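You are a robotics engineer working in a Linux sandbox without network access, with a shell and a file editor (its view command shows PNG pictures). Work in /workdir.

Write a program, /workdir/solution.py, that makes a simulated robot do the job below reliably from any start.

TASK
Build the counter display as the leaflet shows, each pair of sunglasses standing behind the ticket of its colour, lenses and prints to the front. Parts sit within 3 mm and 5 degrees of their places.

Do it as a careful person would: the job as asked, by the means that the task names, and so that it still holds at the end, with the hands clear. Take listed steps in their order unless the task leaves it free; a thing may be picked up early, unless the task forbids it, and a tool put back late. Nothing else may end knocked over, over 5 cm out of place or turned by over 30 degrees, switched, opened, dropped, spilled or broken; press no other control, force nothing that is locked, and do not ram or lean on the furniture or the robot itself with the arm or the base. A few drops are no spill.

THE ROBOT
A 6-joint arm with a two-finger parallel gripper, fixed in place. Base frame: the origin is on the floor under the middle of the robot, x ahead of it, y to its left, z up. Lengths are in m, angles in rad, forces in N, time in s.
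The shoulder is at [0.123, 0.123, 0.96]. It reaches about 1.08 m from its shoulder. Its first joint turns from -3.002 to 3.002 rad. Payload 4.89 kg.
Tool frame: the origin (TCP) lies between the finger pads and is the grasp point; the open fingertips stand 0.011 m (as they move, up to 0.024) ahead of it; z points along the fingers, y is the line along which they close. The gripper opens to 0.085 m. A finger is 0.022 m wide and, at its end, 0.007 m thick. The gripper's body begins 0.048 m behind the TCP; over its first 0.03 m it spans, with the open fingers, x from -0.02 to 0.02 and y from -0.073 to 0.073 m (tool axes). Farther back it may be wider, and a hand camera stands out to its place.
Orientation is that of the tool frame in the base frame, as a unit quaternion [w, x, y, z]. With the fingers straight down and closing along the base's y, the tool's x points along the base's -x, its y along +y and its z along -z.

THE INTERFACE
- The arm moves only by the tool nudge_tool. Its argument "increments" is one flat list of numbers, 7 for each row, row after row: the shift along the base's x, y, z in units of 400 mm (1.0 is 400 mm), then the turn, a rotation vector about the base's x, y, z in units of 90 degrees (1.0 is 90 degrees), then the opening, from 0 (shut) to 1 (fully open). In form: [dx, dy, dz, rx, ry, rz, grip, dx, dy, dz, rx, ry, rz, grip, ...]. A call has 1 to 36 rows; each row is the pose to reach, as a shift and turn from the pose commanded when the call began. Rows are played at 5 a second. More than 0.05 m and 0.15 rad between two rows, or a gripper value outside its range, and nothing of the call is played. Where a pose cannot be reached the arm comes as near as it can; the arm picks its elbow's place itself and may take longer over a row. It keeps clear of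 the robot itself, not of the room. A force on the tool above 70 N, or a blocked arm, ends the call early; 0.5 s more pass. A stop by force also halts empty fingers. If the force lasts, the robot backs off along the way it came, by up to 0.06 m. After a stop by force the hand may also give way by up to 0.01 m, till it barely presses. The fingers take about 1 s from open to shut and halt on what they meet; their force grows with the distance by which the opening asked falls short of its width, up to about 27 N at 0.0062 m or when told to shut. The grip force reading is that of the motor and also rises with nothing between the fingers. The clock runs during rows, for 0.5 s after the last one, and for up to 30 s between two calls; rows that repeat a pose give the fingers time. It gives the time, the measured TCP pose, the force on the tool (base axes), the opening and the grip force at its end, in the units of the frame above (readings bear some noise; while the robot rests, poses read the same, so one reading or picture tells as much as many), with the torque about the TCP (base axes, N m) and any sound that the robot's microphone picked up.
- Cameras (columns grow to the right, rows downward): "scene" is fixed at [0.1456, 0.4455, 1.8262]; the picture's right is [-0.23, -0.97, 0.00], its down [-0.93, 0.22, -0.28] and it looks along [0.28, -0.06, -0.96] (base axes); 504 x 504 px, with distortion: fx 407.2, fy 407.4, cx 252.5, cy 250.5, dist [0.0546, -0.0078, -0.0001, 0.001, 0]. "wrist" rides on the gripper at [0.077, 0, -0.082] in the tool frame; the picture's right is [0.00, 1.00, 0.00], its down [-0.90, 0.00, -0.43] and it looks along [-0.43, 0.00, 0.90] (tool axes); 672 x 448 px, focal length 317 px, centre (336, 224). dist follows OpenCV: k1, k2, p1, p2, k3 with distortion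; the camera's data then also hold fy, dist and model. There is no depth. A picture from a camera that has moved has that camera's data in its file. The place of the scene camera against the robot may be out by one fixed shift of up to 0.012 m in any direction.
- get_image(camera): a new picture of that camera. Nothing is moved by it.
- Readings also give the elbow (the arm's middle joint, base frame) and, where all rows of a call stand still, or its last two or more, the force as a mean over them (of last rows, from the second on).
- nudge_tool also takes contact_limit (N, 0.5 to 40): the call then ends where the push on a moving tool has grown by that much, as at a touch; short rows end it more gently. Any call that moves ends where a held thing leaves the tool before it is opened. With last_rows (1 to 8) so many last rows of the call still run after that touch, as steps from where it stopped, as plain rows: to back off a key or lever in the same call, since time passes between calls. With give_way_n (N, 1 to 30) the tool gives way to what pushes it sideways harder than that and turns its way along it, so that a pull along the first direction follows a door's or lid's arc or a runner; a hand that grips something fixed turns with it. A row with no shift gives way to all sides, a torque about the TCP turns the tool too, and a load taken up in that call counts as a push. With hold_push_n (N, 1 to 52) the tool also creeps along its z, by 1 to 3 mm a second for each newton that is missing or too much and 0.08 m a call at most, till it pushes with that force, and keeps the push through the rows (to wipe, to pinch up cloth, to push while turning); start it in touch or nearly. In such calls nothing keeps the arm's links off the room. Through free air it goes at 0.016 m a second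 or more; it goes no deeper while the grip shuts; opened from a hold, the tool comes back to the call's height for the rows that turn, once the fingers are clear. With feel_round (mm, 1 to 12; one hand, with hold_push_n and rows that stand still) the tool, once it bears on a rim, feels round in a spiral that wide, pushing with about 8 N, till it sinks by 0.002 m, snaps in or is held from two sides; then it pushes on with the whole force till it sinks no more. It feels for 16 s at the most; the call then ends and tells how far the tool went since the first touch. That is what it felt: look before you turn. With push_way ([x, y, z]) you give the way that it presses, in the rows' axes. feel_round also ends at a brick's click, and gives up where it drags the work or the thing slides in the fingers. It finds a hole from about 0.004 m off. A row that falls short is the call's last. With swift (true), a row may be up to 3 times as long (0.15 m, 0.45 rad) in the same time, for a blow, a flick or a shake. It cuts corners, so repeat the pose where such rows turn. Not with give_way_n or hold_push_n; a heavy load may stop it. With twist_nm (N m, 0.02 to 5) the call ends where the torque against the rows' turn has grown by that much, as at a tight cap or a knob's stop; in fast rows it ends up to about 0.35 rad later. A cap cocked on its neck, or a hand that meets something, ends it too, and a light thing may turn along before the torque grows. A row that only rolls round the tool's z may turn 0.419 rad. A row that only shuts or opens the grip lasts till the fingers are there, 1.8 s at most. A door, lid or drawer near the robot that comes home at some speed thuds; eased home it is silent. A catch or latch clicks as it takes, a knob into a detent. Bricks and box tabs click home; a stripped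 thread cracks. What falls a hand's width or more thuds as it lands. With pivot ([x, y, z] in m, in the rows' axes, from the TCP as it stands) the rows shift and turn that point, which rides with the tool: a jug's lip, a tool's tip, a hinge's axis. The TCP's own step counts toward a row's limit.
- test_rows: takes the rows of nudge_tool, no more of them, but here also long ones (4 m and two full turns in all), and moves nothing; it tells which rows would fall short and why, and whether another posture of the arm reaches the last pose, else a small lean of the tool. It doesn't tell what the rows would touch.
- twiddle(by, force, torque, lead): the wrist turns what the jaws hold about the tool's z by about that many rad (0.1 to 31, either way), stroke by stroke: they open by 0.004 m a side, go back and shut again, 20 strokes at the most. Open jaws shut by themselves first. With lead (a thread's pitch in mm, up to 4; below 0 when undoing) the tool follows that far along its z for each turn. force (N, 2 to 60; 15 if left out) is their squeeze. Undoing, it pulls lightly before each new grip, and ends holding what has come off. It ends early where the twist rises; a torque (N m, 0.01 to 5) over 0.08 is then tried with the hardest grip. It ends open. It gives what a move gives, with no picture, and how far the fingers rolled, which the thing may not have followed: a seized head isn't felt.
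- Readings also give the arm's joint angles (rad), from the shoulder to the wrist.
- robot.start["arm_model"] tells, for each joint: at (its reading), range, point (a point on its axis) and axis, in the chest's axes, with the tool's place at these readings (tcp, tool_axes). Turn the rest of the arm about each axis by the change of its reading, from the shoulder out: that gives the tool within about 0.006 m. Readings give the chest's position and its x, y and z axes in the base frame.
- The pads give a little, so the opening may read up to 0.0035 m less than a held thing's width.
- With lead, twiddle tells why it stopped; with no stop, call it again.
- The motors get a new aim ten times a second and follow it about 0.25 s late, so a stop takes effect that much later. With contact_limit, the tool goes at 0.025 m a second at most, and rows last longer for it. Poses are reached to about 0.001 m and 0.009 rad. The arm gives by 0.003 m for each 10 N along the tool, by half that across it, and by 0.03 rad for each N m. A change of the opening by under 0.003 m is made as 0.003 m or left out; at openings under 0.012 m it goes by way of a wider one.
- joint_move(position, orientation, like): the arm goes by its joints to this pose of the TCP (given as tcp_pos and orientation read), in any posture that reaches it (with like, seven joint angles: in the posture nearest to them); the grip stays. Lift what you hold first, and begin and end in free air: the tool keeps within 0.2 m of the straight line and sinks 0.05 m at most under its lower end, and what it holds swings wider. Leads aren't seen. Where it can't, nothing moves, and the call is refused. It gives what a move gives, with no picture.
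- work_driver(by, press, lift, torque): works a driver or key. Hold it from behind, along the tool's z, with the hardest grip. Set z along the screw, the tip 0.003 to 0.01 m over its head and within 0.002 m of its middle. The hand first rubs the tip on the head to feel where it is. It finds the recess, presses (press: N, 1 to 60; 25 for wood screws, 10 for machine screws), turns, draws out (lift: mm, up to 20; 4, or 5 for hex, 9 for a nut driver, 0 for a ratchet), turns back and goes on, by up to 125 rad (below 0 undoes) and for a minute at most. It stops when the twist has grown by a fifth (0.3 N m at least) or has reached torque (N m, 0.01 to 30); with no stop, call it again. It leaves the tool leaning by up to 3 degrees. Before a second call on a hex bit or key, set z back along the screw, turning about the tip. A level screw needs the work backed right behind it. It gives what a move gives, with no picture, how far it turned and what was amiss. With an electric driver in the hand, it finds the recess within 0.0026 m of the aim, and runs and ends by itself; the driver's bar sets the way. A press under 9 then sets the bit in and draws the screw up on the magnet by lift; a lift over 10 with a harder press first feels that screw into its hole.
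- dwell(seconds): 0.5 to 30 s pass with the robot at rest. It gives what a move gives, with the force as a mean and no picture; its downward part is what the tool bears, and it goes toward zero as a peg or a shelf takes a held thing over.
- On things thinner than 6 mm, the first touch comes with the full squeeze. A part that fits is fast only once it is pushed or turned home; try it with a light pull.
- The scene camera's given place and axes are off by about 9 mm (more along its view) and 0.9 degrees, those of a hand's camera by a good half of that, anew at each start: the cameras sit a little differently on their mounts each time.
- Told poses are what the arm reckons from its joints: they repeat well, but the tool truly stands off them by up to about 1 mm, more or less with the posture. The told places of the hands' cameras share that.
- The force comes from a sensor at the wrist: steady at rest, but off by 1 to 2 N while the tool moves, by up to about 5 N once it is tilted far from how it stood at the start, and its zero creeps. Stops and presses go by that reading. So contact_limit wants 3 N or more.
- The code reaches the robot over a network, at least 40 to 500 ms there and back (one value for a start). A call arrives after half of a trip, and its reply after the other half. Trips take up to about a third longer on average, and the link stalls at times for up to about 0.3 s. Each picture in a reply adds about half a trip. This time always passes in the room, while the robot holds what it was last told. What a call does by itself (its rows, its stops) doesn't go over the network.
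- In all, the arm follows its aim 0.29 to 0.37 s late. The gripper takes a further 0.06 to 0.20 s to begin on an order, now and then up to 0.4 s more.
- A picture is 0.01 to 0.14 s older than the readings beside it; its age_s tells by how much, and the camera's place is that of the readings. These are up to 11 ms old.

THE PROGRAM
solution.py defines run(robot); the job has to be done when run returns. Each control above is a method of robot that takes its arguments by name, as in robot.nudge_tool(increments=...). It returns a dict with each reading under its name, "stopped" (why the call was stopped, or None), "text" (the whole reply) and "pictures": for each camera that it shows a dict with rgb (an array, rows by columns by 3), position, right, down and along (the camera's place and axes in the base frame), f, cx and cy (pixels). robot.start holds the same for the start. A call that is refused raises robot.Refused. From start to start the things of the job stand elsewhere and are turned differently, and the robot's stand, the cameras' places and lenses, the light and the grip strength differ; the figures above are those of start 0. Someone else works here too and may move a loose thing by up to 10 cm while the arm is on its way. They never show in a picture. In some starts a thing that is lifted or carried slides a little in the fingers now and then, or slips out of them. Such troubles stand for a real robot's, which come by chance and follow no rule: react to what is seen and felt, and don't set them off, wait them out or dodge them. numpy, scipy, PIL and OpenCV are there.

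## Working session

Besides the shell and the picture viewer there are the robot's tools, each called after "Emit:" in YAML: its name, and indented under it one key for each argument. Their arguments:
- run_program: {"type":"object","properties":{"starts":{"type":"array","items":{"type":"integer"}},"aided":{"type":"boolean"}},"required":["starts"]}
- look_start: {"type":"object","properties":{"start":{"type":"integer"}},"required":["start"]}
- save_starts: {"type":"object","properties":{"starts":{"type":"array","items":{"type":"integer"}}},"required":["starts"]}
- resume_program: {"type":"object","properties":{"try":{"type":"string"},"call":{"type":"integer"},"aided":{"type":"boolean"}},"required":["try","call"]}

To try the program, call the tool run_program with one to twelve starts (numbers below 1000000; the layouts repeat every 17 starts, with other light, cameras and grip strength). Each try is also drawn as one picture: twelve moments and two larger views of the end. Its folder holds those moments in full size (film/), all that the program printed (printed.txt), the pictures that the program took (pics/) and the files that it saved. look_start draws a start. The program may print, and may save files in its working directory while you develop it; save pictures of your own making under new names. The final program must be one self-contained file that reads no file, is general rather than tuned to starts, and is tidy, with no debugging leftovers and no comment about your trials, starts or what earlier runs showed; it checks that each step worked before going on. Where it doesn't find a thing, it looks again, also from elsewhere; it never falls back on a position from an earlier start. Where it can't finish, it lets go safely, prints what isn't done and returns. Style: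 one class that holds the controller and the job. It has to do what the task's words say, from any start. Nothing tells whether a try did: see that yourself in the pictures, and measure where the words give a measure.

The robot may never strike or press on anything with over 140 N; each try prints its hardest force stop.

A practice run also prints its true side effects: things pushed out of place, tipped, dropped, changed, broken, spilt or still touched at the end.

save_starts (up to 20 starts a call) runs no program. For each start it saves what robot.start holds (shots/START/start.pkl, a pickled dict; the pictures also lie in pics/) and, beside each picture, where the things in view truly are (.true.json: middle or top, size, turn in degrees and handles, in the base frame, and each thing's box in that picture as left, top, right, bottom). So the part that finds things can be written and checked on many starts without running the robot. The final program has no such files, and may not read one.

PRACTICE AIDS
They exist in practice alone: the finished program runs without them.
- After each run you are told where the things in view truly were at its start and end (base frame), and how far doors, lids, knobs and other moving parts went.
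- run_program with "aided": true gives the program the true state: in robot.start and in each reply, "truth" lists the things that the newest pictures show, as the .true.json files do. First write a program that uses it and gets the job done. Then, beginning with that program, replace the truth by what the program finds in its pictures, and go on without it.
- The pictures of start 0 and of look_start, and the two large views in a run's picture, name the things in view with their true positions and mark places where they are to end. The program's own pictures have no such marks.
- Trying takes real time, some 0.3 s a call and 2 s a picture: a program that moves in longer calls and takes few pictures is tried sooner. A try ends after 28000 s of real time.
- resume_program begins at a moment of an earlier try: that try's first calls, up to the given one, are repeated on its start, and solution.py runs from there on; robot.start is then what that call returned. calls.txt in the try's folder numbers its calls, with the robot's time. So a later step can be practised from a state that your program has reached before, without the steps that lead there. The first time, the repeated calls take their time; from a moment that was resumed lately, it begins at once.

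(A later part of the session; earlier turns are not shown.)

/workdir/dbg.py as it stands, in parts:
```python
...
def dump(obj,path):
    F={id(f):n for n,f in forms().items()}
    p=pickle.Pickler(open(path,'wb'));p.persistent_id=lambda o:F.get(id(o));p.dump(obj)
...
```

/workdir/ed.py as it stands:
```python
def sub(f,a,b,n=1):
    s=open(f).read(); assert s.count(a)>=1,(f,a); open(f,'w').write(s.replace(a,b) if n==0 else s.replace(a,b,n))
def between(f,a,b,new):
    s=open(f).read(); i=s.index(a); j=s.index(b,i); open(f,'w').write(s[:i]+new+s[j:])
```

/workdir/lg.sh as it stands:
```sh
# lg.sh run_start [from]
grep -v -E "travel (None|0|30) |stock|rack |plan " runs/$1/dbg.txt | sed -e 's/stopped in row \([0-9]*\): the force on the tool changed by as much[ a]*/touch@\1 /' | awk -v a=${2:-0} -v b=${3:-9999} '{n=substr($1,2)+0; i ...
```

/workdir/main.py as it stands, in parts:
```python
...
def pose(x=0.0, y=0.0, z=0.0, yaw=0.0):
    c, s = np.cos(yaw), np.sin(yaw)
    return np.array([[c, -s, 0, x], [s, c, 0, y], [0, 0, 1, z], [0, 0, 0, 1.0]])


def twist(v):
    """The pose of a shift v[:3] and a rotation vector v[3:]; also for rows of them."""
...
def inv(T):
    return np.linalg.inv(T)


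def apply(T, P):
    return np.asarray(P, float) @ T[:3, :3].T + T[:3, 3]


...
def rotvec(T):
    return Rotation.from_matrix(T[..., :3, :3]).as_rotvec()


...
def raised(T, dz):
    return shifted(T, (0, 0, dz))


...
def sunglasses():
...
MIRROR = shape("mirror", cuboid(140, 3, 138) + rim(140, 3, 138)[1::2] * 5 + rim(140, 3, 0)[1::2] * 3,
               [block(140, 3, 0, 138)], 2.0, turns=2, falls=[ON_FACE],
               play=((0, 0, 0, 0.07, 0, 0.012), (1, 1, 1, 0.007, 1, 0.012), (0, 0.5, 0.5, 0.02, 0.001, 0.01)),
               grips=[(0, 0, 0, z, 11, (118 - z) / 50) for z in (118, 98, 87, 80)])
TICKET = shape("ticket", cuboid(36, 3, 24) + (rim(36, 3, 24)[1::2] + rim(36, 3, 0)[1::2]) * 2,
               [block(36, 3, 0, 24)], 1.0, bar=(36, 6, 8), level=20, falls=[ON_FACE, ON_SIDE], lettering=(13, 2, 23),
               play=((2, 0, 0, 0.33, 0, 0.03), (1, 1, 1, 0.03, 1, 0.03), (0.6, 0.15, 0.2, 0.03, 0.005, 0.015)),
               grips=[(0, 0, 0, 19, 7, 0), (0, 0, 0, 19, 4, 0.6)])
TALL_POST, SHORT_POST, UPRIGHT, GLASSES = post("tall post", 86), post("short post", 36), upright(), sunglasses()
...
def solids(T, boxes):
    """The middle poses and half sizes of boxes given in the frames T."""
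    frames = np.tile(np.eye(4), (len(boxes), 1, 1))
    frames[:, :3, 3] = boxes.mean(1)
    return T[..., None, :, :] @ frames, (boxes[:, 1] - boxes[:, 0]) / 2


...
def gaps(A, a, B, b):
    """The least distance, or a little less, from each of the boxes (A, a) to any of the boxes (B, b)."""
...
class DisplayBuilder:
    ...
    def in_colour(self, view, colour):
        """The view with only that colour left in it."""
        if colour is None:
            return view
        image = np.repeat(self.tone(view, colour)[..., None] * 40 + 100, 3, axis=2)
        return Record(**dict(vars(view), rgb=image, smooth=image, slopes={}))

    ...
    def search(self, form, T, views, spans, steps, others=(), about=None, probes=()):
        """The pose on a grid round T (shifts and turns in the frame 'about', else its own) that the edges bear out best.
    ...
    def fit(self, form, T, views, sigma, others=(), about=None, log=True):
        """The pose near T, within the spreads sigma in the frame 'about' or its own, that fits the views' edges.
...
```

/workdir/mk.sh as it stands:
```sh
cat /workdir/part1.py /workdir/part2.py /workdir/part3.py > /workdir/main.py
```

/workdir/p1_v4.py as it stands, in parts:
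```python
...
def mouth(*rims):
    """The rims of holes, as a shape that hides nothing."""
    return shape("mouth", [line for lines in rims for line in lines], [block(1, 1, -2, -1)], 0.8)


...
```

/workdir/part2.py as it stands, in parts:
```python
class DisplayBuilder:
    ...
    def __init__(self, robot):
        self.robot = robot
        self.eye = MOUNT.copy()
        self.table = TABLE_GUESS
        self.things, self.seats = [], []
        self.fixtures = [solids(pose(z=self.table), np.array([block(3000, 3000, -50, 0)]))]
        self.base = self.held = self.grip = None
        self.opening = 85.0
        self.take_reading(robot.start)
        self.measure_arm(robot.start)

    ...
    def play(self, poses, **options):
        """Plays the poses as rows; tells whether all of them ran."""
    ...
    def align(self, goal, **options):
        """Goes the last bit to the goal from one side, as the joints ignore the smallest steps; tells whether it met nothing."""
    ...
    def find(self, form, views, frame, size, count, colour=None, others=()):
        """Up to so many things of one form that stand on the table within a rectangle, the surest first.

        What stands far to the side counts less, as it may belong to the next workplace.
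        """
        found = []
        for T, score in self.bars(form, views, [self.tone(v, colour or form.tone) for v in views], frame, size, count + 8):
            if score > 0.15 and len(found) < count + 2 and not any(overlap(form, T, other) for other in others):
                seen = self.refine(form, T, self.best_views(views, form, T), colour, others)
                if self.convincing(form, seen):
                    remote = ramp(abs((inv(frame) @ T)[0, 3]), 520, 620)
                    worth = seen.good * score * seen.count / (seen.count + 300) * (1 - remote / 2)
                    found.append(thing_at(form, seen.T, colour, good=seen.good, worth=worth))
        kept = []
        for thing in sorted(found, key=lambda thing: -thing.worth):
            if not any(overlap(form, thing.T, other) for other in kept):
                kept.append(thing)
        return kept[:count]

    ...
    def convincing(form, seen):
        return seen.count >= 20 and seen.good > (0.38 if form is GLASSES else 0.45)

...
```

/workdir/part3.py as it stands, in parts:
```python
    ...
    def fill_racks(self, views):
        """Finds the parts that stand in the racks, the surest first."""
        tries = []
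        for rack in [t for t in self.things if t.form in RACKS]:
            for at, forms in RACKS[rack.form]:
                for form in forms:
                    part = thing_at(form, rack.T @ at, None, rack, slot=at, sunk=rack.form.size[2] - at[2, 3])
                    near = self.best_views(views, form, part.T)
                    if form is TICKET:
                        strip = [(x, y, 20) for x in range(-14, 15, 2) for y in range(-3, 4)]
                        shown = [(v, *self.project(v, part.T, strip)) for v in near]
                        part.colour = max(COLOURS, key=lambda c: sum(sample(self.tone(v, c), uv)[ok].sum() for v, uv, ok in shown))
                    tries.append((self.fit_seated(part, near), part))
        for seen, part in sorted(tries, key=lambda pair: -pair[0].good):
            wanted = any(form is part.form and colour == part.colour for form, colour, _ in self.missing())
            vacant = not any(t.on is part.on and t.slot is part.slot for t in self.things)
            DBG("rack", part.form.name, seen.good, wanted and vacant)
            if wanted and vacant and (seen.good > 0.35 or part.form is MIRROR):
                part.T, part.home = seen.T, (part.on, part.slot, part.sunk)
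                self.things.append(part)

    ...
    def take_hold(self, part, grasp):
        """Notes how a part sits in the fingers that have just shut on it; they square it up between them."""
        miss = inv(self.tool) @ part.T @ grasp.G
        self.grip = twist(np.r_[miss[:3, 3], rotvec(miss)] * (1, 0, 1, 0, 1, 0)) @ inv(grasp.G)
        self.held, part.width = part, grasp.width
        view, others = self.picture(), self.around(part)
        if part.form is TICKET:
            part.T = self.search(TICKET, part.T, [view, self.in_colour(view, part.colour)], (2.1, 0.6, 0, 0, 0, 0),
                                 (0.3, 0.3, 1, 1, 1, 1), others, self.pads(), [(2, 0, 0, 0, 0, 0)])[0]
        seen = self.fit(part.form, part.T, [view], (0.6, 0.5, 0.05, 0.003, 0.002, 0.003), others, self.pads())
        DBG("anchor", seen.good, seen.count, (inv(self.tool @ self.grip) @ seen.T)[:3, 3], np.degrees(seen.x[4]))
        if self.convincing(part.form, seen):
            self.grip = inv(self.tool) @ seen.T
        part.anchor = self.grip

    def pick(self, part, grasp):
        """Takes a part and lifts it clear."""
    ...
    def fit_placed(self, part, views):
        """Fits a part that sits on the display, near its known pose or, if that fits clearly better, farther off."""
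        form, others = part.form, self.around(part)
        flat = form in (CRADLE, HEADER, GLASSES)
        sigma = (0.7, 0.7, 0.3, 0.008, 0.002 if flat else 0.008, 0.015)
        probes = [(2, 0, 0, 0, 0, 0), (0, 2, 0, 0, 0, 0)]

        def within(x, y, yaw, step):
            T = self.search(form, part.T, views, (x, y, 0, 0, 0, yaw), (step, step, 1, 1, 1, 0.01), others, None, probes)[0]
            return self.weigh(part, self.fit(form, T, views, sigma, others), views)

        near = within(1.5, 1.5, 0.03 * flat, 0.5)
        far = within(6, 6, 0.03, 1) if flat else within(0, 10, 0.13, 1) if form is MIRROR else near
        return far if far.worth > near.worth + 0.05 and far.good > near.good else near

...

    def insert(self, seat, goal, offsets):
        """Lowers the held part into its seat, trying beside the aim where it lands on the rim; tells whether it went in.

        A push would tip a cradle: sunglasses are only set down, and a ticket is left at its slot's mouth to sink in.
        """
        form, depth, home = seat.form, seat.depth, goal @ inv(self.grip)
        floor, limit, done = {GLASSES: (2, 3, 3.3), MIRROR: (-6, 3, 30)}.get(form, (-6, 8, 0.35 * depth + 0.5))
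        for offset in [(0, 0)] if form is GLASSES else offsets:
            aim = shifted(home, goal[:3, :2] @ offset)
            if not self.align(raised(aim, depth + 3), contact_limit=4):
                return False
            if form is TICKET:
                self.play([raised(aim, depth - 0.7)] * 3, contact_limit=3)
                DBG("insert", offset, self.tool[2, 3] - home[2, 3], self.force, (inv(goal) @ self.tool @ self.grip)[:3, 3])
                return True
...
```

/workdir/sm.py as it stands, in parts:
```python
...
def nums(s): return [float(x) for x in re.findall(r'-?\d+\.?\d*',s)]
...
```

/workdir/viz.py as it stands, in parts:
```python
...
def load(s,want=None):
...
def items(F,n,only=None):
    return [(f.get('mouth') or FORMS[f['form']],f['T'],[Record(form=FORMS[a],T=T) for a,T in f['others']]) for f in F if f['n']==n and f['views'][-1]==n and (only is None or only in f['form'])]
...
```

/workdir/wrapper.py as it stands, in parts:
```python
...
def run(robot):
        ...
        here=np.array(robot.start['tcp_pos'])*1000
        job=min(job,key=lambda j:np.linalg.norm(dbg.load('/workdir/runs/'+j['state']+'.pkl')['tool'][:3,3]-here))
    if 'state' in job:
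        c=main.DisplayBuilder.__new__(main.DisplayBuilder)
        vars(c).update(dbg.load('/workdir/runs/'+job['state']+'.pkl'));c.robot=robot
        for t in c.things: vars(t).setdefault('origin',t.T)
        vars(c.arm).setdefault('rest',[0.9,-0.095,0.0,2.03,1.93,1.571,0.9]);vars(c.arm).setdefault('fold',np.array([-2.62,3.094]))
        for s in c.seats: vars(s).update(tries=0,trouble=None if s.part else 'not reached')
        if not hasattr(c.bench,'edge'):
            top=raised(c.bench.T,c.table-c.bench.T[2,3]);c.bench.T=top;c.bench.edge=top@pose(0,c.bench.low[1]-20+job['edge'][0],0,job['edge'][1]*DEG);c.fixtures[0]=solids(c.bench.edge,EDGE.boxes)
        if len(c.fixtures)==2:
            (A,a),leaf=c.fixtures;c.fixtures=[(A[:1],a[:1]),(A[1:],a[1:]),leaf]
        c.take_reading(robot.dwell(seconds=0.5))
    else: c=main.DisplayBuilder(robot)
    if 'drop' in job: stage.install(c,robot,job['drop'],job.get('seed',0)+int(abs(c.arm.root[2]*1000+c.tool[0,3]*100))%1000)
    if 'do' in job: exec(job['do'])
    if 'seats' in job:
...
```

```bash
cd /workdir && grep -E "placed mirror|placed upright|placed header" runs/061_start147/dbg.txt | cut -c1-140; sh lg.sh 061_start148 416 545 | cut -c1-200 | grep -v "lettering" | head -80
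```

```text
#65 placed upright 533 (0.85 0.56 [-0.03 -0.25 -0.05] [0.11 0.06 0.35]) (0.85 0.56 [-0.03 -0.25 -0.05] [0.11 0.06 0.35])
#90 placed upright 534 (0.79 0.57 [-0.18 -0.28 0.06] [0.04 -0.03 0.14]) (0.79 0.57 [-0.18 -0.28 0.06] [0.04 -0.03 0.14])
#120 placed mirror 433 (0.92 0.61 [0.20 0.29 -0.23] [-0.05 -0.09 0.06]) (0.92 0.61 [0.20 0.29 -0.23] [-0.05 -0.09 0.06])
#146 placed header 545 (0.94 0.73 [-0.19 -0.42 0.89] [-0.48 -0.03 0.02]) (0.94 0.73 [-0.19 -0.42 0.89] [-0.48 -0.03 0.02])
#458 placed upright 397 (0.96 0.60 [0.50 -0.05 0.07] [-0.02 -0.06 0.35]) (0.96 0.60 [0.50 -0.05 0.07] [-0.02 -0.06 0.35])
#458 placed upright 377 (0.92 0.59 [0.21 -0.34 0.07] [-0.03 0.16 -0.13]) (0.92 0.59 [0.21 -0.34 0.07] [-0.03 0.16 -0.13])
#458 placed mirror 243 (0.97 0.50 [1.74 0.01 -0.20] [0.42 -0.06 -0.03]) (0.97 0.50 [1.74 0.01 -0.20] [0.42 -0.06 -0.03])
#458 placed header 889 (0.79 0.65 [0.86 -0.91 0.22] [-0.06 -0.05 -0.14]) (0.79 0.65 [0.86 -0.91 0.22] [-0.06 -0.05 -0.14])
#570 placed upright 424 (0.98 0.61 [0.50 -0.33 0.07] [-0.05 -0.10 0.17]) (0.98 0.61 [0.50 -0.33 0.07] [-0.05 -0.10 0.17])
#570 placed upright 388 (0.93 0.59 [0.48 0.45 0.07] [-0.02 0.19 0.21]) (0.93 0.59 [0.48 0.45 0.07] [-0.02 0.19 0.21])
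#570 placed mirror 248 (0.85 0.48 [3.35 0.11 -0.06] [0.25 0.03 0.21]) (0.85 0.48 [3.35 0.11 -0.06] [0.25 0.03 0.21])
#570 placed header 959 (0.72 0.64 [0.53 -0.59 -0.02] [-0.07 -0.08 -0.08]) (0.72 0.64 [0.53 -0.59 -0.02] [-0.07 -0.08 -0.08])
#416 base 0.72 218 [0.24 -0.69 0.35] -0.16
#416 placed cradle 1327 (0.83 0.65 [-0.05 0.87 -1.61] [0.66 -0.07 0.18]) (0.83 0.65 [-0.05 0.87 -1.61] [0.66 -0.07 0.18])
#416 placed ticket 294 (0.76 0.48 [-0.97 -0.75 0.63] [-0.61 0.24 1.10]) (0.71 0.42 [-0.99 -0.33 3.14] [-1.59 0.59 0.15])
#416 ===== ticket green [85.0 -9.50 107.0]
#420 grasp 8.67 [0.00 0.00 39.4] 0.00 25.0
#422 pregrasp 0.94 88 [0.00 -0.00 0.00] [-0.00 -0.00 0.00]
#425 gripped 2.90 3.00 [-0.10 0.20 0.10] [-0.47 0.57 -0.30]
#426 anchor 0.72 78 [0.13 0.65 0.00] -0.01
#428 held ticket  (0.34 0.82 [-0.12 0.57 -0.06] -0.02) 
#428 NOTE inward 70.4 [0.00 54.6 0.00]
#431 held ticket  (0.31 0.70 [-0.21 0.33 -0.01] -0.02) 
#433 held ticket  (0.15 0.56 [-0.14 -1.04 -0.07] -0.01) 
#433 base 1.00 29 [-0.71 0.93 -0.27] 0.03
#433 carrier cradle 0.81 605 [0.27 1.97 -0.50] [-0.34 0.04 0.59]
#435 align [-0.64 0.08 -0.33]
#436 align [0.56 0.18 0.17]
#437 align [-0.24 -0.02 -0.43]
#438 insert (0 0) 6.87 [-0.60 0.20 -0.10] [0.72 0.71 6.87]
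#441   move None [-0.50 -0.30 -0.47] gap 13.3 F [-0.50 -0.10 -0.50] (heard: thud)
#445 base 0.64 151 [-0.94 0.04 0.00] 0.11
#445 placed cradle 1296 (0.85 0.66 [1.06 2.01 -1.66] [0.44 0.09 0.47]) (0.85 0.66 [1.06 2.01 -1.66] [0.44 0.09 0.47])
#445 placed ticket 293 (0.00 0.00 [-0.81 -0.34 1.43] [-0.48 -0.06 1.76]) (0.00 0.00 [-3.77 -10.5 -9.85] [-17.1 -1.43 -21.2])
#445 NOTE askew
#445 SETBACK the ticket does not sit right
#445 ===== ticket green [85.0 -9.50 107.0]
#452 base 0.93 612 [0.75 -0.10 -0.30] 0.05
#452 NOTE recover (0.75 0.44 171 None [55.0 -222.8 -88.9] [-1.00 -0.00 0.00]) (0.59 0.45 181 None [52.2 -218.2 -84.8] [-0.00 0.00 1.00]) (0.58 0.46 163 None [52.8 -218.8 
#458 NOTE recover (0.74 0.41 290 None [9.06 1.94 2.36] [-0.00 0.00 1.00]) (0.63 0.39 300 None [9.40 1.02 3.61] [-0.00 0.00 1.00]) (0.57 0.37 242 None [3.58 6.36 -0.07] [-
#460 NOTE stand up 57.5 [-1.00 0.00 0.00] [354.3 -213.7] [[0.56 0.00 0.83] [-27.6 0.00 -16.2]]
#460 grasp 52.7 [-27.6 0.00 -16.2] 146.0 12.0
#462 pregrasp 0.62 101 [2.81 2.17 -0.02] [0.00 0.00 -1.82]
#465 gripped 9.30 3.00 [1.40 0.50 -1.70] [0.17 0.64 -0.11]
#467 SETBACK the fingers did not get hold of the ticket
#467 ===== ticket green [85.0 -9.50 107.0]
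#474 NOTE recover (0.83 0.39 295 None [6.40 -7.60 1.20] [-0.00 0.00 1.00]) (0.75 0.40 289 None [2.43 -3.51 -0.25] [-0.00 0.00 1.00]) (0.56 0.42 288 None [-6.96 5.67 0.15]
#478 grasp 49.8 [0.00 0.00 39.4] 0.00 11.0
#480 pregrasp 0.83 106 [-2.53 1.02 -0.03] [-0.00 0.00 -4.62]
#482   move touch@5 [-0.09 0.29 9.75] gap 10.7 F [-0.20 0.20 0.10] ()
#483 SETBACK the fingers did not get hold of the ticket
#483 ===== ticket green [85.0 -9.50 107.0]
#490 NOTE recover (0.80 0.40 295 None [4.73 -2.56 -0.05] [0.00 0.00 1.00]) (0.78 0.40 295 None [4.78 -2.48 -0.35] [0.00 -0.00 1.00]) (0.78 0.40 289 None [-0.91 2.92 -1.41
#494 NOTE stand up 53.3 [-1.00 0.00 0.00] [354.3 -213.7] [[0.56 0.00 0.83] [-27.6 0.00 -16.2]]
#494 grasp 48.3 [-27.6 0.00 -16.2] 146.0 21.0
#496 pregrasp 0.52 98 [0.43 -0.16 0.00] [0.00 -0.00 0.43]
#498   move touch@5 [0.09 0.44 9.67] gap 20.9 F [1.20 0.10 -0.80] ()
#499 SETBACK the fingers did not get hold of the ticket
#499 ===== ticket green [85.0 -9.50 107.0]
#506 NOTE recover (0.75 0.40 289 None [-9.65 9.48 -1.36] [0.00 0.00 1.00]) (0.64 0.40 301 None [-2.86 2.33 0.06] [-0.00 -0.00 -1.00]) (0.64 0.39 302 None [-2.62 2.77 0.49
#508 NOTE stand up 59.6 [-1.00 0.00 0.00] [354.3 -213.7] [[0.56 0.00 0.83] [-27.6 0.00 -16.2]]
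#508 grasp 54.8 [-27.6 0.00 -16.2] 146.0 21.0
#510 pregrasp 0.63 100 [3.22 2.09 -0.03] [-0.00 0.00 -2.75]
#512   move touch@7 [0.63 0.37 3.30] gap 20.9 F [1.30 0.80 -0.50] ()
#513 SETBACK the fingers did not get hold of the ticket
#513 ===== ticket green [85.0 -9.50 107.0]
#520 NOTE recover (0.79 0.39 301 None [-0.72 -3.21 1.91] [-0.00 0.00 1.00]) (0.63 0.43 289 None [-4.09 1.06 -0.34] [0.00 0.00 1.00]) (0.72 0.40 295 None [-5.36 1.01 0.63]
#522 NOTE stand up 55.2 [-1.00 0.00 0.00] [315.8 -210.2] [[0.74 0.00 0.67] [-32.1 0.00 -12.3]]
#522 grasp 51.2 [-32.1 0.00 -12.3] 132.0 21.0
#524 pregrasp 0.92 107 [-0.92 2.87 -0.19] [0.00 0.00 -0.64]
#526   move touch@8 [0.39 -1.02 3.51] gap 20.9 F [1.90 0.70 -0.10] ()
#527 SETBACK the fingers did not get hold of the ticket
#527 ===== ticket green [85.0 -9.50 107.0]
#534 NOTE recover (0.82 0.40 301 None [-8.33 3.02 -0.09] [0.00 0.00 -1.00]) (0.82 0.39 289 None [-3.54 -0.25 -1.71] [-0.00 0.00 1.00]) (0.70 0.39 300 None [4.81 -10.1 -0.
#538 NOTE stand up 55.4 [-1.00 0.00 0.00] [315.8 -210.2] [[0.67 0.00 0.74] [-30.3 0.00 -14.1]]
#538 grasp 50.8 [-30.3 0.00 -14.1] 138.0 12.0
#540 pregrasp 0.84 106 [-2.06 2.82 -0.10] [0.00 0.00 -1.68]
#543 gripped 8.70 3.00 [1.20 1.60 -1.20] [0.37 -0.62 0.49]
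#545 SETBACK the fingers did not get hold of the ticket
#545 ===== ticket green [85.0 -9.50 107.0]
```

```bash
cd /workdir && python3 viz.py runs/061_start148 2 3 426:ticket 428:ticket 431:ticket 433:ticket 433:cradle 442: 2>&1 | tail -3; sh lg.sh 061_start148 438 446 | cut -c1-150; sed -n '436,446p' runs/061_start148/calls.txt
```

```text
#438 insert (0 0) 6.87 [-0.60 0.20 -0.10] [0.72 0.71 6.87]
#441   move None [-0.50 -0.30 -0.47] gap 13.3 F [-0.50 -0.10 -0.50] (heard: thud)
#445 base 0.64 151 [-0.94 0.04 0.00] 0.11
#445 placed cradle 1296 (0.85 0.66 [1.06 2.01 -1.66] [0.44 0.09 0.47]) (0.85 0.66 [1.06 2.01 -1.66] [0.44 0.09 0.47])
#445 placed ticket 293 (0.00 0.00 [-0.81 -0.34 1.43] [-0.48 -0.06 1.76]) (0.00 0.00 [-3.77 -10.5 -9.85] [-17.1 -1.43 -21.2])
#445 NOTE askew
#445 SETBACK the ticket does not sit right
#445 ===== ticket green [85.0 -9.50 107.0]
436 973.8 s nudge_tool
437 975.8 s nudge_tool
438 977.2 s nudge_tool
439 979.3 s nudge_tool
440 980.9 s nudge_tool
441 983.0 s nudge_tool
442 983.1 s get_image
443 989.9 s nudge_tool
444 992.4 s nudge_tool
445 992.5 s get_image
446 995.2 s nudge_tool
```

View /workdir/v/a.png

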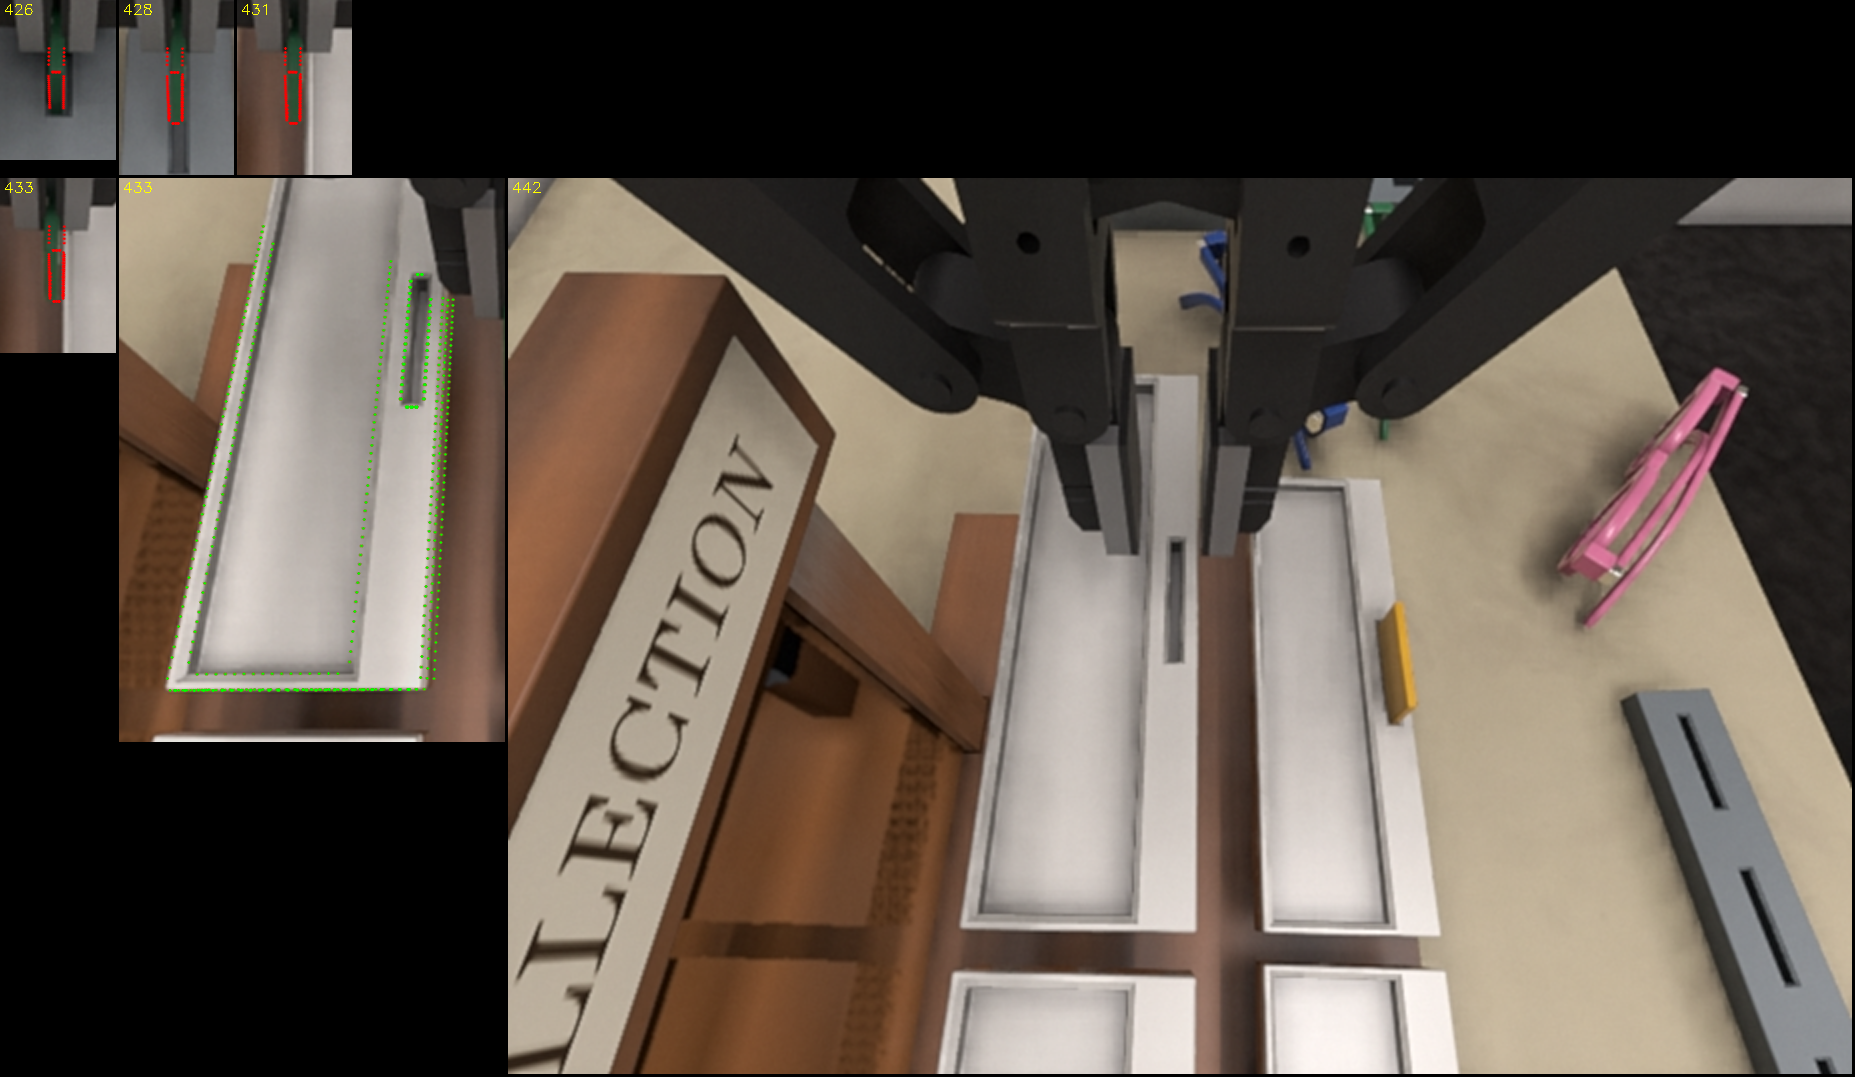

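```bash
cd /workdir && cat > w5.py <<'E'
import sys,glob,re,numpy as np
from viz import *
from multiprocessing import Pool
def one(d):
    F=[];f=open(d+'/fits.pkl','rb')
    try:
        while True: F.append(pickle.load(f))
    except EOFError: pass
    ns={};cur=None
    for l in open(d+'/dbg.txt'):
        w=l.split()
        if len(w)>2 and w[1]=='=====': cur=(w[0],w[3]) if w[2]=='ticket' else None
        if cur and w[1] in('held','anchor'): ns[int(w[0][1:])]=(cur,w[1])
    c,V,_,L=load(d,set(ns));out=[]
    for n,(cur,kind) in ns.items():
        e=[e for e in F if e['n']==n and e['form']=='ticket'][-1];v=V[n];c.eye=e['eye']
        G=inv(v.tool)@e['T']
        sig=(0.1,0.5,0.1,0.003,0.001,0.003)
        G0=G.copy();G0[:3,:3]=twist(np.r_[0,0,0,rotvec(G)*0])[:3,:3]@G[:3,:3]
        p=c.in_colour(v,cur[1]);T=c.search(TICKET,e['T'],[p],(0,2,0,0,0,0),(.2,)*6,(),None,[(0,2,0,0,0,0)])[0]
        s=c.fit(TICKET,T,[p],sig)
        out.append((cur[0],cur[1],kind,apply(G,(0,0,3))[1],apply(inv(v.tool)@s.T,(0,0,3))[1],e['good'],s.good))
    return d,out
if __name__=='__main__':
    R=Pool(2).map(one,sorted(glob.glob('runs/059_*')+glob.glob('runs/06[01]_*')))
    pickle.dump(R,open('w5.pkl','wb'))
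    for d,out in R[-12:]:
        print(d[5:]);last=None
        for k in (3,4):
            print('  ',' '.join(('| ' if o[2]=='anchor' else '')+'%.1f'%o[k] for o in out))
E
time OMP_NUM_THREADS=1 python3 w5.py
```

```text
060_start145
   | -0.1 -0.2 0.0 -0.0 | -0.3 -0.1 -0.4 -0.4 | -0.3 -0.1 -0.1 -0.1 | -0.3 -0.2 -0.1 -0.1 | -0.2 -0.2 -0.1 -0.1
   | 0.3 -0.0 0.2 0.2 | 0.0 -0.0 -0.4 -0.4 | 0.0 0.2 0.1 0.1 | -0.1 -0.5 -0.4 -0.4 | -0.6 -0.0 -0.1 -0.1
060_start146
   | 0.7 0.7 0.5 0.5 | 0.6 0.5 0.4 0.5 | 0.4 0.4 0.4 0.4 | 0.5 0.3 0.3 0.4
   | 0.7 0.7 0.1 0.1 | 0.9 0.5 0.5 0.5 | 1.2 0.7 0.5 0.5 | 1.0 0.6 0.3 0.3
061_start147
   | 0.2 0.0 0.2 0.2 | 0.2 0.1 0.2 0.1 | 0.1 0.1 0.1 0.1 | 0.2 -0.1 0.2 0.2
   | 0.1 0.2 0.6 0.6 | -0.2 0.2 0.2 0.2 | -0.6 -0.1 0.1 0.2 | -0.6 -0.2 0.2 0.5
061_start148
   | 0.7 0.5 0.8 0.8 | 0.4 0.3 0.7 0.8 | 0.6 0.5 0.6 0.5 | 0.6 1.2 1.0 -0.4 | -8.6 -8.7
   | 1.1 0.7 1.2 1.2 | 0.4 0.7 0.7 0.8 | -0.1 0.4 0.0 -0.0 | 0.7 0.4 0.7 0.7 | -8.6 -8.7
061_start149
   | 0.4 0.5 0.4 0.4 | 0.2 0.3 0.3 0.3 | 0.3 0.3 0.2 0.2 | 0.4 0.5 0.3 0.3
   | 0.6 0.4 -0.1 -0.1 | 0.4 0.4 0.3 0.3 | 1.1 0.7 0.4 0.5 | 1.1 0.7 0.0 0.3
061_start150
   | 0.2 0.4 | 0.2 0.2 0.2 0.2 | 0.1 0.2 0.1 0.1 | 0.2 0.2 0.2 0.1 | -0.0 0.2 0.1 0.1
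   | -0.3 0.3 | 0.5 0.5 0.5 0.5 | 0.1 0.1 0.2 0.2 | -0.6 0.2 -0.1 -0.2 | -0.3 -0.2 0.1 0.1
061_start151
   | -0.1 0.2 -0.2 -0.2 | -0.2 -0.0 -0.1 -0.2 | -0.1 -0.0 -0.0 -0.1 | -0.1 -0.0 -0.4 -0.3
   | -0.3 -0.1 -0.6 -0.5 | -0.1 0.0 -0.3 -0.1 | 0.4 0.4 0.1 0.0 | 0.3 0.3 -0.3 -0.3
061_start152
   | 0.4 0.4 0.4 0.4 | 0.3 0.4 0.4 0.4 | 0.4 0.4 0.4 0.4 | 0.4 0.5 0.4 0.4
   | 0.1 0.2 -0.2 -0.1 | 0.3 0.3 0.3 0.3 | 0.9 0.4 0.4 0.5 | -0.2 0.2 0.4 0.4
061_start153
   | 0.1 -0.0 0.0 0.1 | -0.0 0.0 0.1 0.1 | 0.1 0.0 -0.0 -0.1 | 0.1 0.3 0.3 0.4
   | 0.1 0.0 0.4 0.4 | -0.4 -0.0 0.1 0.1 | -0.4 -0.3 -0.3 -0.4 | -0.5 0.0 0.0 -0.0
061_start154
   | 0.7 0.8 0.5 0.5 | 0.5 0.7 0.5 0.5 | 0.7 0.8 0.7 0.7 | 0.8 0.8 0.5 0.4
   | 0.4 0.6 -0.0 0.0 | 0.8 0.7 0.4 0.4 | 1.2 1.1 0.8 0.7 | 1.2 1.1 0.4 0.4
061_start158
   | -0.5 -0.4 -0.4 -0.4 | -0.5 -0.5 -0.4 -0.4 | -0.6 -0.6 -0.7 -0.7 | -0.6 -0.4 -0.4 -0.4
   | -0.2 -0.4 0.0 0.0 | -0.1 -0.4 -0.4 -0.4 | -1.5 -0.7 -0.6 -0.7 | -1.2 -0.7 -0.4 -0.4
061_start162
   | 0.7 0.7 0.5 0.5 | 0.6 0.5 0.5 0.5 | 0.6 0.5 0.5 0.5 | 0.8 0.8 0.5 0.5
   | 0.7 0.5 0.1 0.1 | 0.4 0.8 0.5 0.5 | 1.2 0.8 0.7 0.8 | 1.1 0.8 0.5 0.5
real	0m20.184s
user	0m31.356s
sys	0m4.691s
```

```bash
cd /workdir && cat > w6.py <<'E'
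import glob,re,numpy as np
from sm import nums
R=[]
for d in sorted(glob.glob('runs/05[2-9]_*/dbg.txt')+glob.glob('runs/06*/dbg.txt')):
    cur=None;al=[]
    for l in open(d):
        w=l.split()
        if len(w)>2 and w[1]=='=====': cur=w[2];al=[]
        if cur=='ticket' and w[1]=='align': al.append(nums(l)[1:])
        if cur=='ticket' and w[1]=='insert': R.append((d[5:17],w[0],nums(l)[-3:],len(al),np.hypot(*al[-1][:2])))
E=np.array([r[2] for r in R]);print(len(E),E.mean(0),E.std(0));print(np.percentile(abs(E[:,1]),[50,80,90,95,99,100]),np.percentile(abs(E[:,0]),[50,80,90,95,99,100]))
print(np.bincount([r[3] for r in R]))
for r in sorted(R,key=lambda r:-abs(r[2][1]))[:12]: print(r)
print(np.percentile(E[:,2],[0,5,50,95,100]))
E
python3 w6.py; grep -n "AIMS" part1.py
```

```text
157 [ 0.02643312 -0.01923567  6.34579618] [0.36158007 0.34788449 0.33370556]
[0.21   0.46   0.584  0.712  0.8728 1.06  ] [0.24   0.458  0.584  0.704  0.9164 1.22  ]
[ 0 49 27 23 58]
('056_start122', '#473', [-0.36, -1.06, 6.14], 2, np.float64(0.3101612483854164))
('061_start153', '#365', [0.28, -0.94, 6.23], 4, np.float64(0.4341658669218482))
('056_start121', '#418', [-0.55, -0.82, 6.6], 4, np.float64(0.6503076195155644))
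('056_start122', '#421', [-0.34, -0.78, 6.54], 1, np.float64(0.1835755975068582))
('056_start124', '#349', [0.32, -0.77, 6.33], 3, np.float64(0.3420526275297414))
('056_start122', '#396', [0.38, 0.73, 6.23], 2, np.float64(0.27018512172212594))
('059_start129', '#513', [0.4, -0.73, 6.31], 2, np.float64(0.31764760348537185))
('060_start138', '#420', [0.14, 0.72, 5.29], 4, np.float64(1.185959527134042))
('061_start148', '#438', [0.72, 0.71, 6.87], 3, np.float64(0.2408318915758459))
('060_start138', '#362', [-0.59, 0.7, 7.02], 2, np.float64(0.3080584360149873))
('060_start144', '#375', [0.22, -0.66, 5.92], 1, np.float64(0.26476404589747454))
('061_start154', '#450', [-0.05, 0.66, 6.75], 4, np.float64(0.4167733196834941))
[5.29  5.86  6.31  6.952 7.13 ]
242:AIMS = [[(0, 0)], [(0, 0), (1.2, 0), (-1.2, 0), (0, 1.2), (0, -1.2)], [(0, 0), (2.4, 0), (-2.4, 0), (0, 2.4), (0, -2.4)],
244:MIRROR_AIMS = [[(x, 0)] for x in (0, 0, 2, -2, 0, 3.5, -3.5)]
```

```bash
cd /workdir && grep -n "def slot_places" part3.py; sed -n '/def slot_places/,/def read_front/p' part3.py; grep -n "^def overlap" -A6 part1.py; python3 viz.py runs/061_start148 1 2 458:ticket 462:ticket 2>&1 | tail -1
```

```text
251:    def slot_places(self, part, seat, views):
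    def slot_places(self, part, seat, views):
        """Fits of a part in or over its seat and its rack's slot, where they are near."""
        spot, fits = part.T, []
        for on, at, depth in [(self.base, seat.at, seat.depth)] + [part.home] * bool(part.home):
            if np.linalg.norm((on.T @ at - spot)[:2, 3]) < 120:
                if on is self.base:
                    self.fit_base(views)
                else:
                    self.locate(on, views)
                part.T, part.on, part.slot = on.T @ at, on, at
                seated = self.fit_placed(part, views) if on is self.base else self.fit_seated(part, views)
                seated.worth += 0.08
                heights = [] if part.form is MIRROR else range(0, int(depth) + 1, 4)
                loose = [self.fit_free(part, raised(seated.T, height), views) for height in heights]
                fits += [Record(**vars(seen), place=(on, at, depth)) for seen in [seated] + loose]
        part.T, part.on = spot, None
        return fits

    def rests(self, part, T):
        """Whether a part at T would bear on the table or on another thing."""
        boxes = obstacles([t for t in self.things if t is not part], self.fixtures[1:])
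        return extent(part.form, T)[0, 2] < self.table + 4 or gaps(*solids(raised(T, -4), part.form.boxes), *boxes).min() < 0

    def resting_places(self, part, views, expected):
        """Fits of a part where it is expected and where the views hint that it stands, lies or leans."""
        form, others, hints = part.form, [t for t in self.things if t is not part], [expected] * (expected is not None)
        floors = {0} | {2 * round((apply(t.T, t.form.P)[:, 2].max() - self.table) / 2)
                        for t in others if t.form in (BASE, CRADLE, *RACKS) and apart(t.T, part.T) < 400}
        boxes = obstacles([t for t in others if t.form is not GLASSES], self.fixtures[1:])
        smooth = [1 / (1 + np.sqrt(slopes(view, 1.0)[..., ::2].sum(2)) / 0.04) - 1 for view in views]
        for R, height in itertools.product([np.eye(4), *form.falls], floors):
            length, width, top = np.ptp(extent(form, R), axis=0)
            looks = [(smooth, (length - 5, width - 5, 5), top)] * (form.tone != "metal" and not part.colour)
            if part.colour or form.tone:
                toned = [self.tone(view, part.colour or form.tone) for view in views]
                looks.append((toned, form.bar, form.level) if stands(R) else (toned, (length, width, 10), 0.7 * top))
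            for images, bar, level in looks:
                poses = [T @ raised(resting(form, R), height) for T, score in
                         self.bars(Record(bar=bar, level=level + height), views, images, part.T, (440, 440), 12) if score > 0.1]
                poses = [T for T in poses if gaps(*solids(T, form.boxes), *boxes).min() > -10 and self.rests(part, T)]
                hints += poses[:2 if height else 4]
        fits = [self.weigh(part, self.refine(form, T, views, part.colour, others), views) for T in hints]
        fits.sort(key=lambda seen: -seen.worth)
        leaning = [self.fit_free(part, seen.T, views, (3, 2, 1, 1)) for seen in fits[:3] if seen.count]
        for seen in fits:
            seen.worth += 0.05
        return [Record(**vars(seen), place=(None, None, 0)) for seen in fits + leaning
                if gaps(*solids(seen.T, form.boxes), *boxes).min() > -7 and extent(form, seen.T)[0, 2] > self.table - 4
                and self.rests(part, seen.T) and self.shows_its_material(part, seen.T, views)]

    def shows_its_material(self, part, T, views):
        """Whether a cradle shows white on top unless it is upside down; other parts look alike from all sides."""
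        if part.form is not CRADLE or abs(T[2, 2]) < 0.7:
            return True
        face = [(x, y, 11 + 11 * np.sign(T[2, 2])) for x in range(-70, 71, 10) for y in (-10, 0, 10)]
        white = max(sample(self.tone(view, "white"), self.project(view, T, face)[0]).mean() for view in views)
        return (white > 0.3) == stands(T)

    def recover(self, part, seat):
        """Searches for a part that has slipped or sits askew, from where it was last known to be over the whole table.

        A find counts only when views aimed at it bear it out.
        """
        def lead(T, glimpsed=False):
            at, expected = middle(form, T)[:3, 3], T if glimpsed or self.rests(part, T) else None
            if expected is None:
                at[2] = (in_seat[2] if np.linalg.norm((in_seat - at)[:2]) < 120 else self.table) + form.size[2] / 2
            return Record(at=at, expected=expected, glimpsed=glimpsed)

        form, in_seat = part.form, (self.base.T @ seat.at)[:3, 3]
        elsewhere = [self.bench.T @ pose(x, y, 300) for x in (0, -330, 330) for y in (-180, 30)]
        leads = [lead(T) for T in (part.T, part.origin, *elsewhere)]
        self.move(self.highest(self.tool, 25))
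        visited, best = [], None
        while leads and len(visited) < 14 and (best is None or leads[0].glimpsed):
            spot = leads.pop(0)
            if any(np.linalg.norm(spot.at - other.at) < 45 and other.glimpsed >= spot.glimpsed for other in visited):
                continue
            visited.append(spot)
            part.T = pose(*spot.at[:2], self.table, yaw_of(self.bench.T))
            views = [self.look(spot.at, distance, None, pitch * DEG, roll * DEG)
                     for distance, pitch, roll in ((320, 5, 0), (230, 15, 25), (230, 15, -25))]
            fits = self.slot_places(part, seat, views)
            if not any(seen.good > 0.75 and seen.worth > 0.5 for seen in fits):
                fits += self.resting_places(part, views, spot.expected)
            for seen in fits:
                seen.rank = (seen.worth + 0.25 * (seen.good - 0.5)) * seen.count / (seen.count + 60)
                seen.off = middle(form, seen.T)[:3, 3] - spot.at
            fits = sorted((seen for seen in fits if self.convincing(form, seen)), key=lambda seen: -seen.rank)
            DBG("NOTE recover", *[(seen.good, seen.worth, seen.count, seen.place[0] and seen.place[0].form.name, seen.off, seen.T[2, :3].round(1)) for seen in fits[:3]])
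            for seen in fits:
                sure = seen.rank > 0.33 and (seen.good + seen.worth > 1 or form is GLASSES)
                if sure and np.linalg.norm(seen.off) < 50 and (best is None or seen.rank > best.rank):
                    best = seen
            leads[:0] = [lead(seen.T, True) for seen in fits[:1] if seen.rank > (best.rank if best else 0.2)]
        if best is None:
            self.things.remove(part)
            raise Setback(f"the {form.name} was not found again")
        part.T, (part.on, part.slot, part.sunk) = best.T, best.place
        part.astray = not part.on and not (best.T[2, 2] > 0.999 and best.T[2, 3] < self.table + 3)

    def read_front(self, part):
335:def overlap(form, T, other):
336-    return gaps(*solids(T, form.boxes), *solids(other.T, other.form.boxes)).min() < -5
337-
338-
339-# ---------------------------------------------------------------- pictures
340-
341-def sample(image, uv):
```

View /workdir/v/a.png

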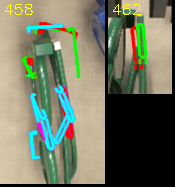

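```bash
cd /workdir && cat > e13.py <<'E'
from ed import *
sub('part3.py','near = within(1.5, 1.5, 0.03 * flat, 0.5)','near = within(1.5 * (form is not MIRROR), 1.5, 0.03 * flat, 0.5)')
sub('part2.py','''        self.things, self.seats = [], []
''','''        self.things, self.seats, self.midway = [], [], []
''')
sub('part3.py','''            self.grip = inv(self.tool) @ seen.T
        part.anchor = self.grip

''','''            self.note_grip(seen.T)
        part.anchor = self.grip

    def note_grip(self, T):
        """Notes that the held part is seen at T.

        Tickets all lie midway between the pads, and the median of their sightings tells where the camera sees that plane.
        """
        self.grip = inv(self.tool) @ T
        if self.held.form is TICKET and self.held.width < 5:
            self.midway.append(apply(self.grip, (0, 0, 3))[1])
            self.grip = pose(y=np.median(self.midway) - self.midway[-1]) @ self.grip

''')
sub('part3.py','''        if self.convincing(form, seen):
            self.grip = inv(self.tool) @ seen.T
        part.T = self.tool @ self.grip
''','''        if self.convincing(form, seen):
            self.note_grip(seen.T)
        part.T = self.tool @ self.grip
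''')
sub('part3.py','''    def insert(self, seat, goal, offsets):''','''    def present_ticket(self, mouth):
        """Brings the hand to the pose that holds a ticket in its slot's mouth, as closely as the joints allow."""
        for allowed in (0.6, 0.7, 0.9, 1.3):
            if not self.align(raised(mouth, 3.7), contact_limit=4):
                break
            self.play([mouth] * 3, contact_limit=3)
            DBG("insert", (0, 0), self.tool[2, 3] - mouth[2, 3] + 6.3, self.force, (inv(mouth) @ self.tool)[:3, 3])
            if abs((inv(mouth) @ self.tool)[:2, 3]).max() < allowed:
                return True
        return False

    def insert(self, seat, goal, offsets):''')
sub('part3.py','''        floor, limit, done = {GLASSES''','''        if form is TICKET:
            return self.present_ticket(raised(home, depth - 0.7))
        floor, limit, done = {GLASSES''')
sub('part3.py','''            if form is TICKET:
                self.play([raised(aim, depth - 0.7)] * 3, contact_limit=3)
                DBG("insert", offset, self.tool[2, 3] - home[2, 3], self.force, (inv(goal) @ self.tool @ self.grip)[:3, 3])
                return True
''','')
sub('part3.py','''        """Whether a cradle shows white on top unless it is upside down; other parts look alike from all sides."""
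''','''        """Whether a cradle shows white on top unless it is upside down, and a ticket's colour is not that of its sunglasses."""
        if part.form is TICKET:
            return all(gaps(*solids(T, TICKET.boxes), *solids(t.T, GLASSES.boxes)).min() > 0
                       for t in self.things if t.form is GLASSES and t.colour == part.colour)
''')
E
python3 e13.py; sh mk.sh; sed -i "s/        if not hasattr(c.bench,'edge'):/        vars(c).setdefault('midway',[])\n&/" wrapper.py; cp wrapper.py solution.py; sh lg.sh 061_start158 88 207 | cut -c1-170 | grep -v "align" | head -70
```

```text
#88 base 0.87 774 [0.01 -0.25 -0.07] 0.05
#88 placed upright 536 (0.76 0.58 [-0.54 0.29 0.55] [-0.03 -0.05 0.05]) (0.76 0.58 [-0.54 0.29 0.55] [-0.03 -0.05 0.05])
#88 ===== mirror None [0.00 74.0 22.0]
#90 grasp 6.98 [-5.43 0.00 130.2] 24.0 25.0
#92 pregrasp 0.70 284 [0.08 1.41 -0.01] [0.36 -0.06 -0.13]
#95 gripped 4.00 3.00 [-0.20 0.30 -0.50] [-0.41 -0.18 0.30]
#96 anchor 0.93 180 [-0.01 -1.77 0.01] -0.00
#102   move touch@20 [0.52 0.36 6.07] gap 4.00 F [1.10 0.00 -0.30] ()
#102 rested [1.10 0.00 -0.30] [-0.36 0.52 0.07]
#102 NOTE square 0.07 False
#107 base 0.71 336 [0.36 0.09 0.16] -0.01
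#107 carrier upright 0.00 0 [0.22 0.20 -0.01] [0.08 -0.03 0.18]
#107 carrier upright 0.70 196 [-0.83 -0.02 0.57] [-0.19 -0.02 -0.15]
#112   move touch@6 [-0.04 -0.03 95.9] gap 4.00 F [0.70 -0.10 -0.60] ()
#112 insert (0 0) 149.9 [0.70 -0.10 -0.60] [-0.19 -0.06 149.9]
#119   move touch@20 [0.46 -0.09 6.31] gap 4.00 F [0.70 -0.20 -0.50] ()
#119 rested [0.70 -0.20 -0.50] [-0.51 0.54 0.29]
#119 NOTE square 0.29 True
#123 anchor 0.90 268 [-0.00 -2.30 0.01] -0.00
#126   move touch@20 [-0.06 0.11 5.78] gap 4.00 F [0.90 0.00 -0.40] ()
#126 rested [0.90 0.00 -0.40] [-0.11 -0.06 -0.22]
#126 NOTE square -0.22 False
#130 NOTE end -0.40 0.06
#134 base 0.66 336 [0.10 0.02 0.18] 0.02
#134 carrier upright 0.00 0 [0.22 0.20 -0.01] [0.08 -0.03 0.18]
#134 carrier upright 0.77 184 [-0.99 -0.23 0.57] [-0.12 -0.07 -0.19]
#142   move touch@7 [0.77 -1.01 95.5] gap 4.00 F [1.00 -0.50 -0.20] ()
#142 insert (0 0) 149.5 [1.00 -0.50 -0.20] [1.00 0.78 149.5]
#149   move touch@20 [0.06 0.51 5.60] gap 4.00 F [0.70 -0.40 0.10] ()
#149 rested [0.70 -0.40 0.10] [-0.52 0.14 -0.40]
#149 NOTE square -0.40 True
#153 anchor 0.93 250 [-0.00 -2.17 0.01] -0.00
#156   move touch@19 [0.04 -0.40 5.89] gap 4.00 F [1.30 -0.30 -0.20] ()
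#156 rested [1.30 -0.30 -0.20] [0.22 -0.56 -0.12]
#156 NOTE square -0.12 False
#160 NOTE end -1.20 0.17
#164 base 0.75 355 [-0.00 -0.73 -0.88] -0.06
#164 carrier upright 0.00 0 [0.22 0.20 -0.01] [0.08 -0.03 0.18]
#164 carrier upright 0.77 184 [-1.00 0.82 0.59] [0.01 -0.02 -0.19]
#172   move touch@5 [0.27 0.00 97.1] gap 4.00 F [1.10 -0.40 -0.30] ()
#172 insert (2 0) 151.1 [1.10 -0.40 -0.30] [2.56 0.80 151.1]
#179   move touch@20 [0.18 -0.33 6.87] gap 4.00 F [1.00 0.10 0.00] ()
#179 rested [1.00 0.10 0.00] [0.33 0.18 0.87]
#179 NOTE square 0.87 True
#183 anchor 0.94 256 [-0.00 -2.28 0.01] -0.00
#186   move touch@19 [0.64 0.11 6.08] gap 4.00 F [1.00 -0.20 -0.20] ()
#186 rested [1.00 -0.20 -0.20] [-0.12 0.09 0.09]
#186 NOTE square 0.09 False
#190 NOTE end -1.60 0.16
#194 base 0.79 345 [0.28 -0.22 -0.18] 0.03
#194 carrier upright 0.00 0 [0.22 0.20 -0.01] [0.08 -0.03 0.18]
#194 carrier upright 0.77 189 [-1.45 1.13 0.59] [0.04 -0.03 -0.29]
#202   move touch@21 [-1.06 -0.46 6.39] gap 4.00 F [0.10 -0.70 -0.10] ()
#202 insert (-2 0) 0.39 [0.10 -0.70 -0.10] [-1.53 -1.06 0.39]
#207 base 0.83 655 [-0.79 0.75 0.87] 0.01
#207 placed mirror 380 (0.86 0.63 [-1.55 1.70 0.13] [0.27 -0.27 -0.07]) (0.86 0.63 [-1.55 1.70 0.13] [0.27 -0.27 -0.07])
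#207 ===== header None [0.00 74.0 162.0]
```

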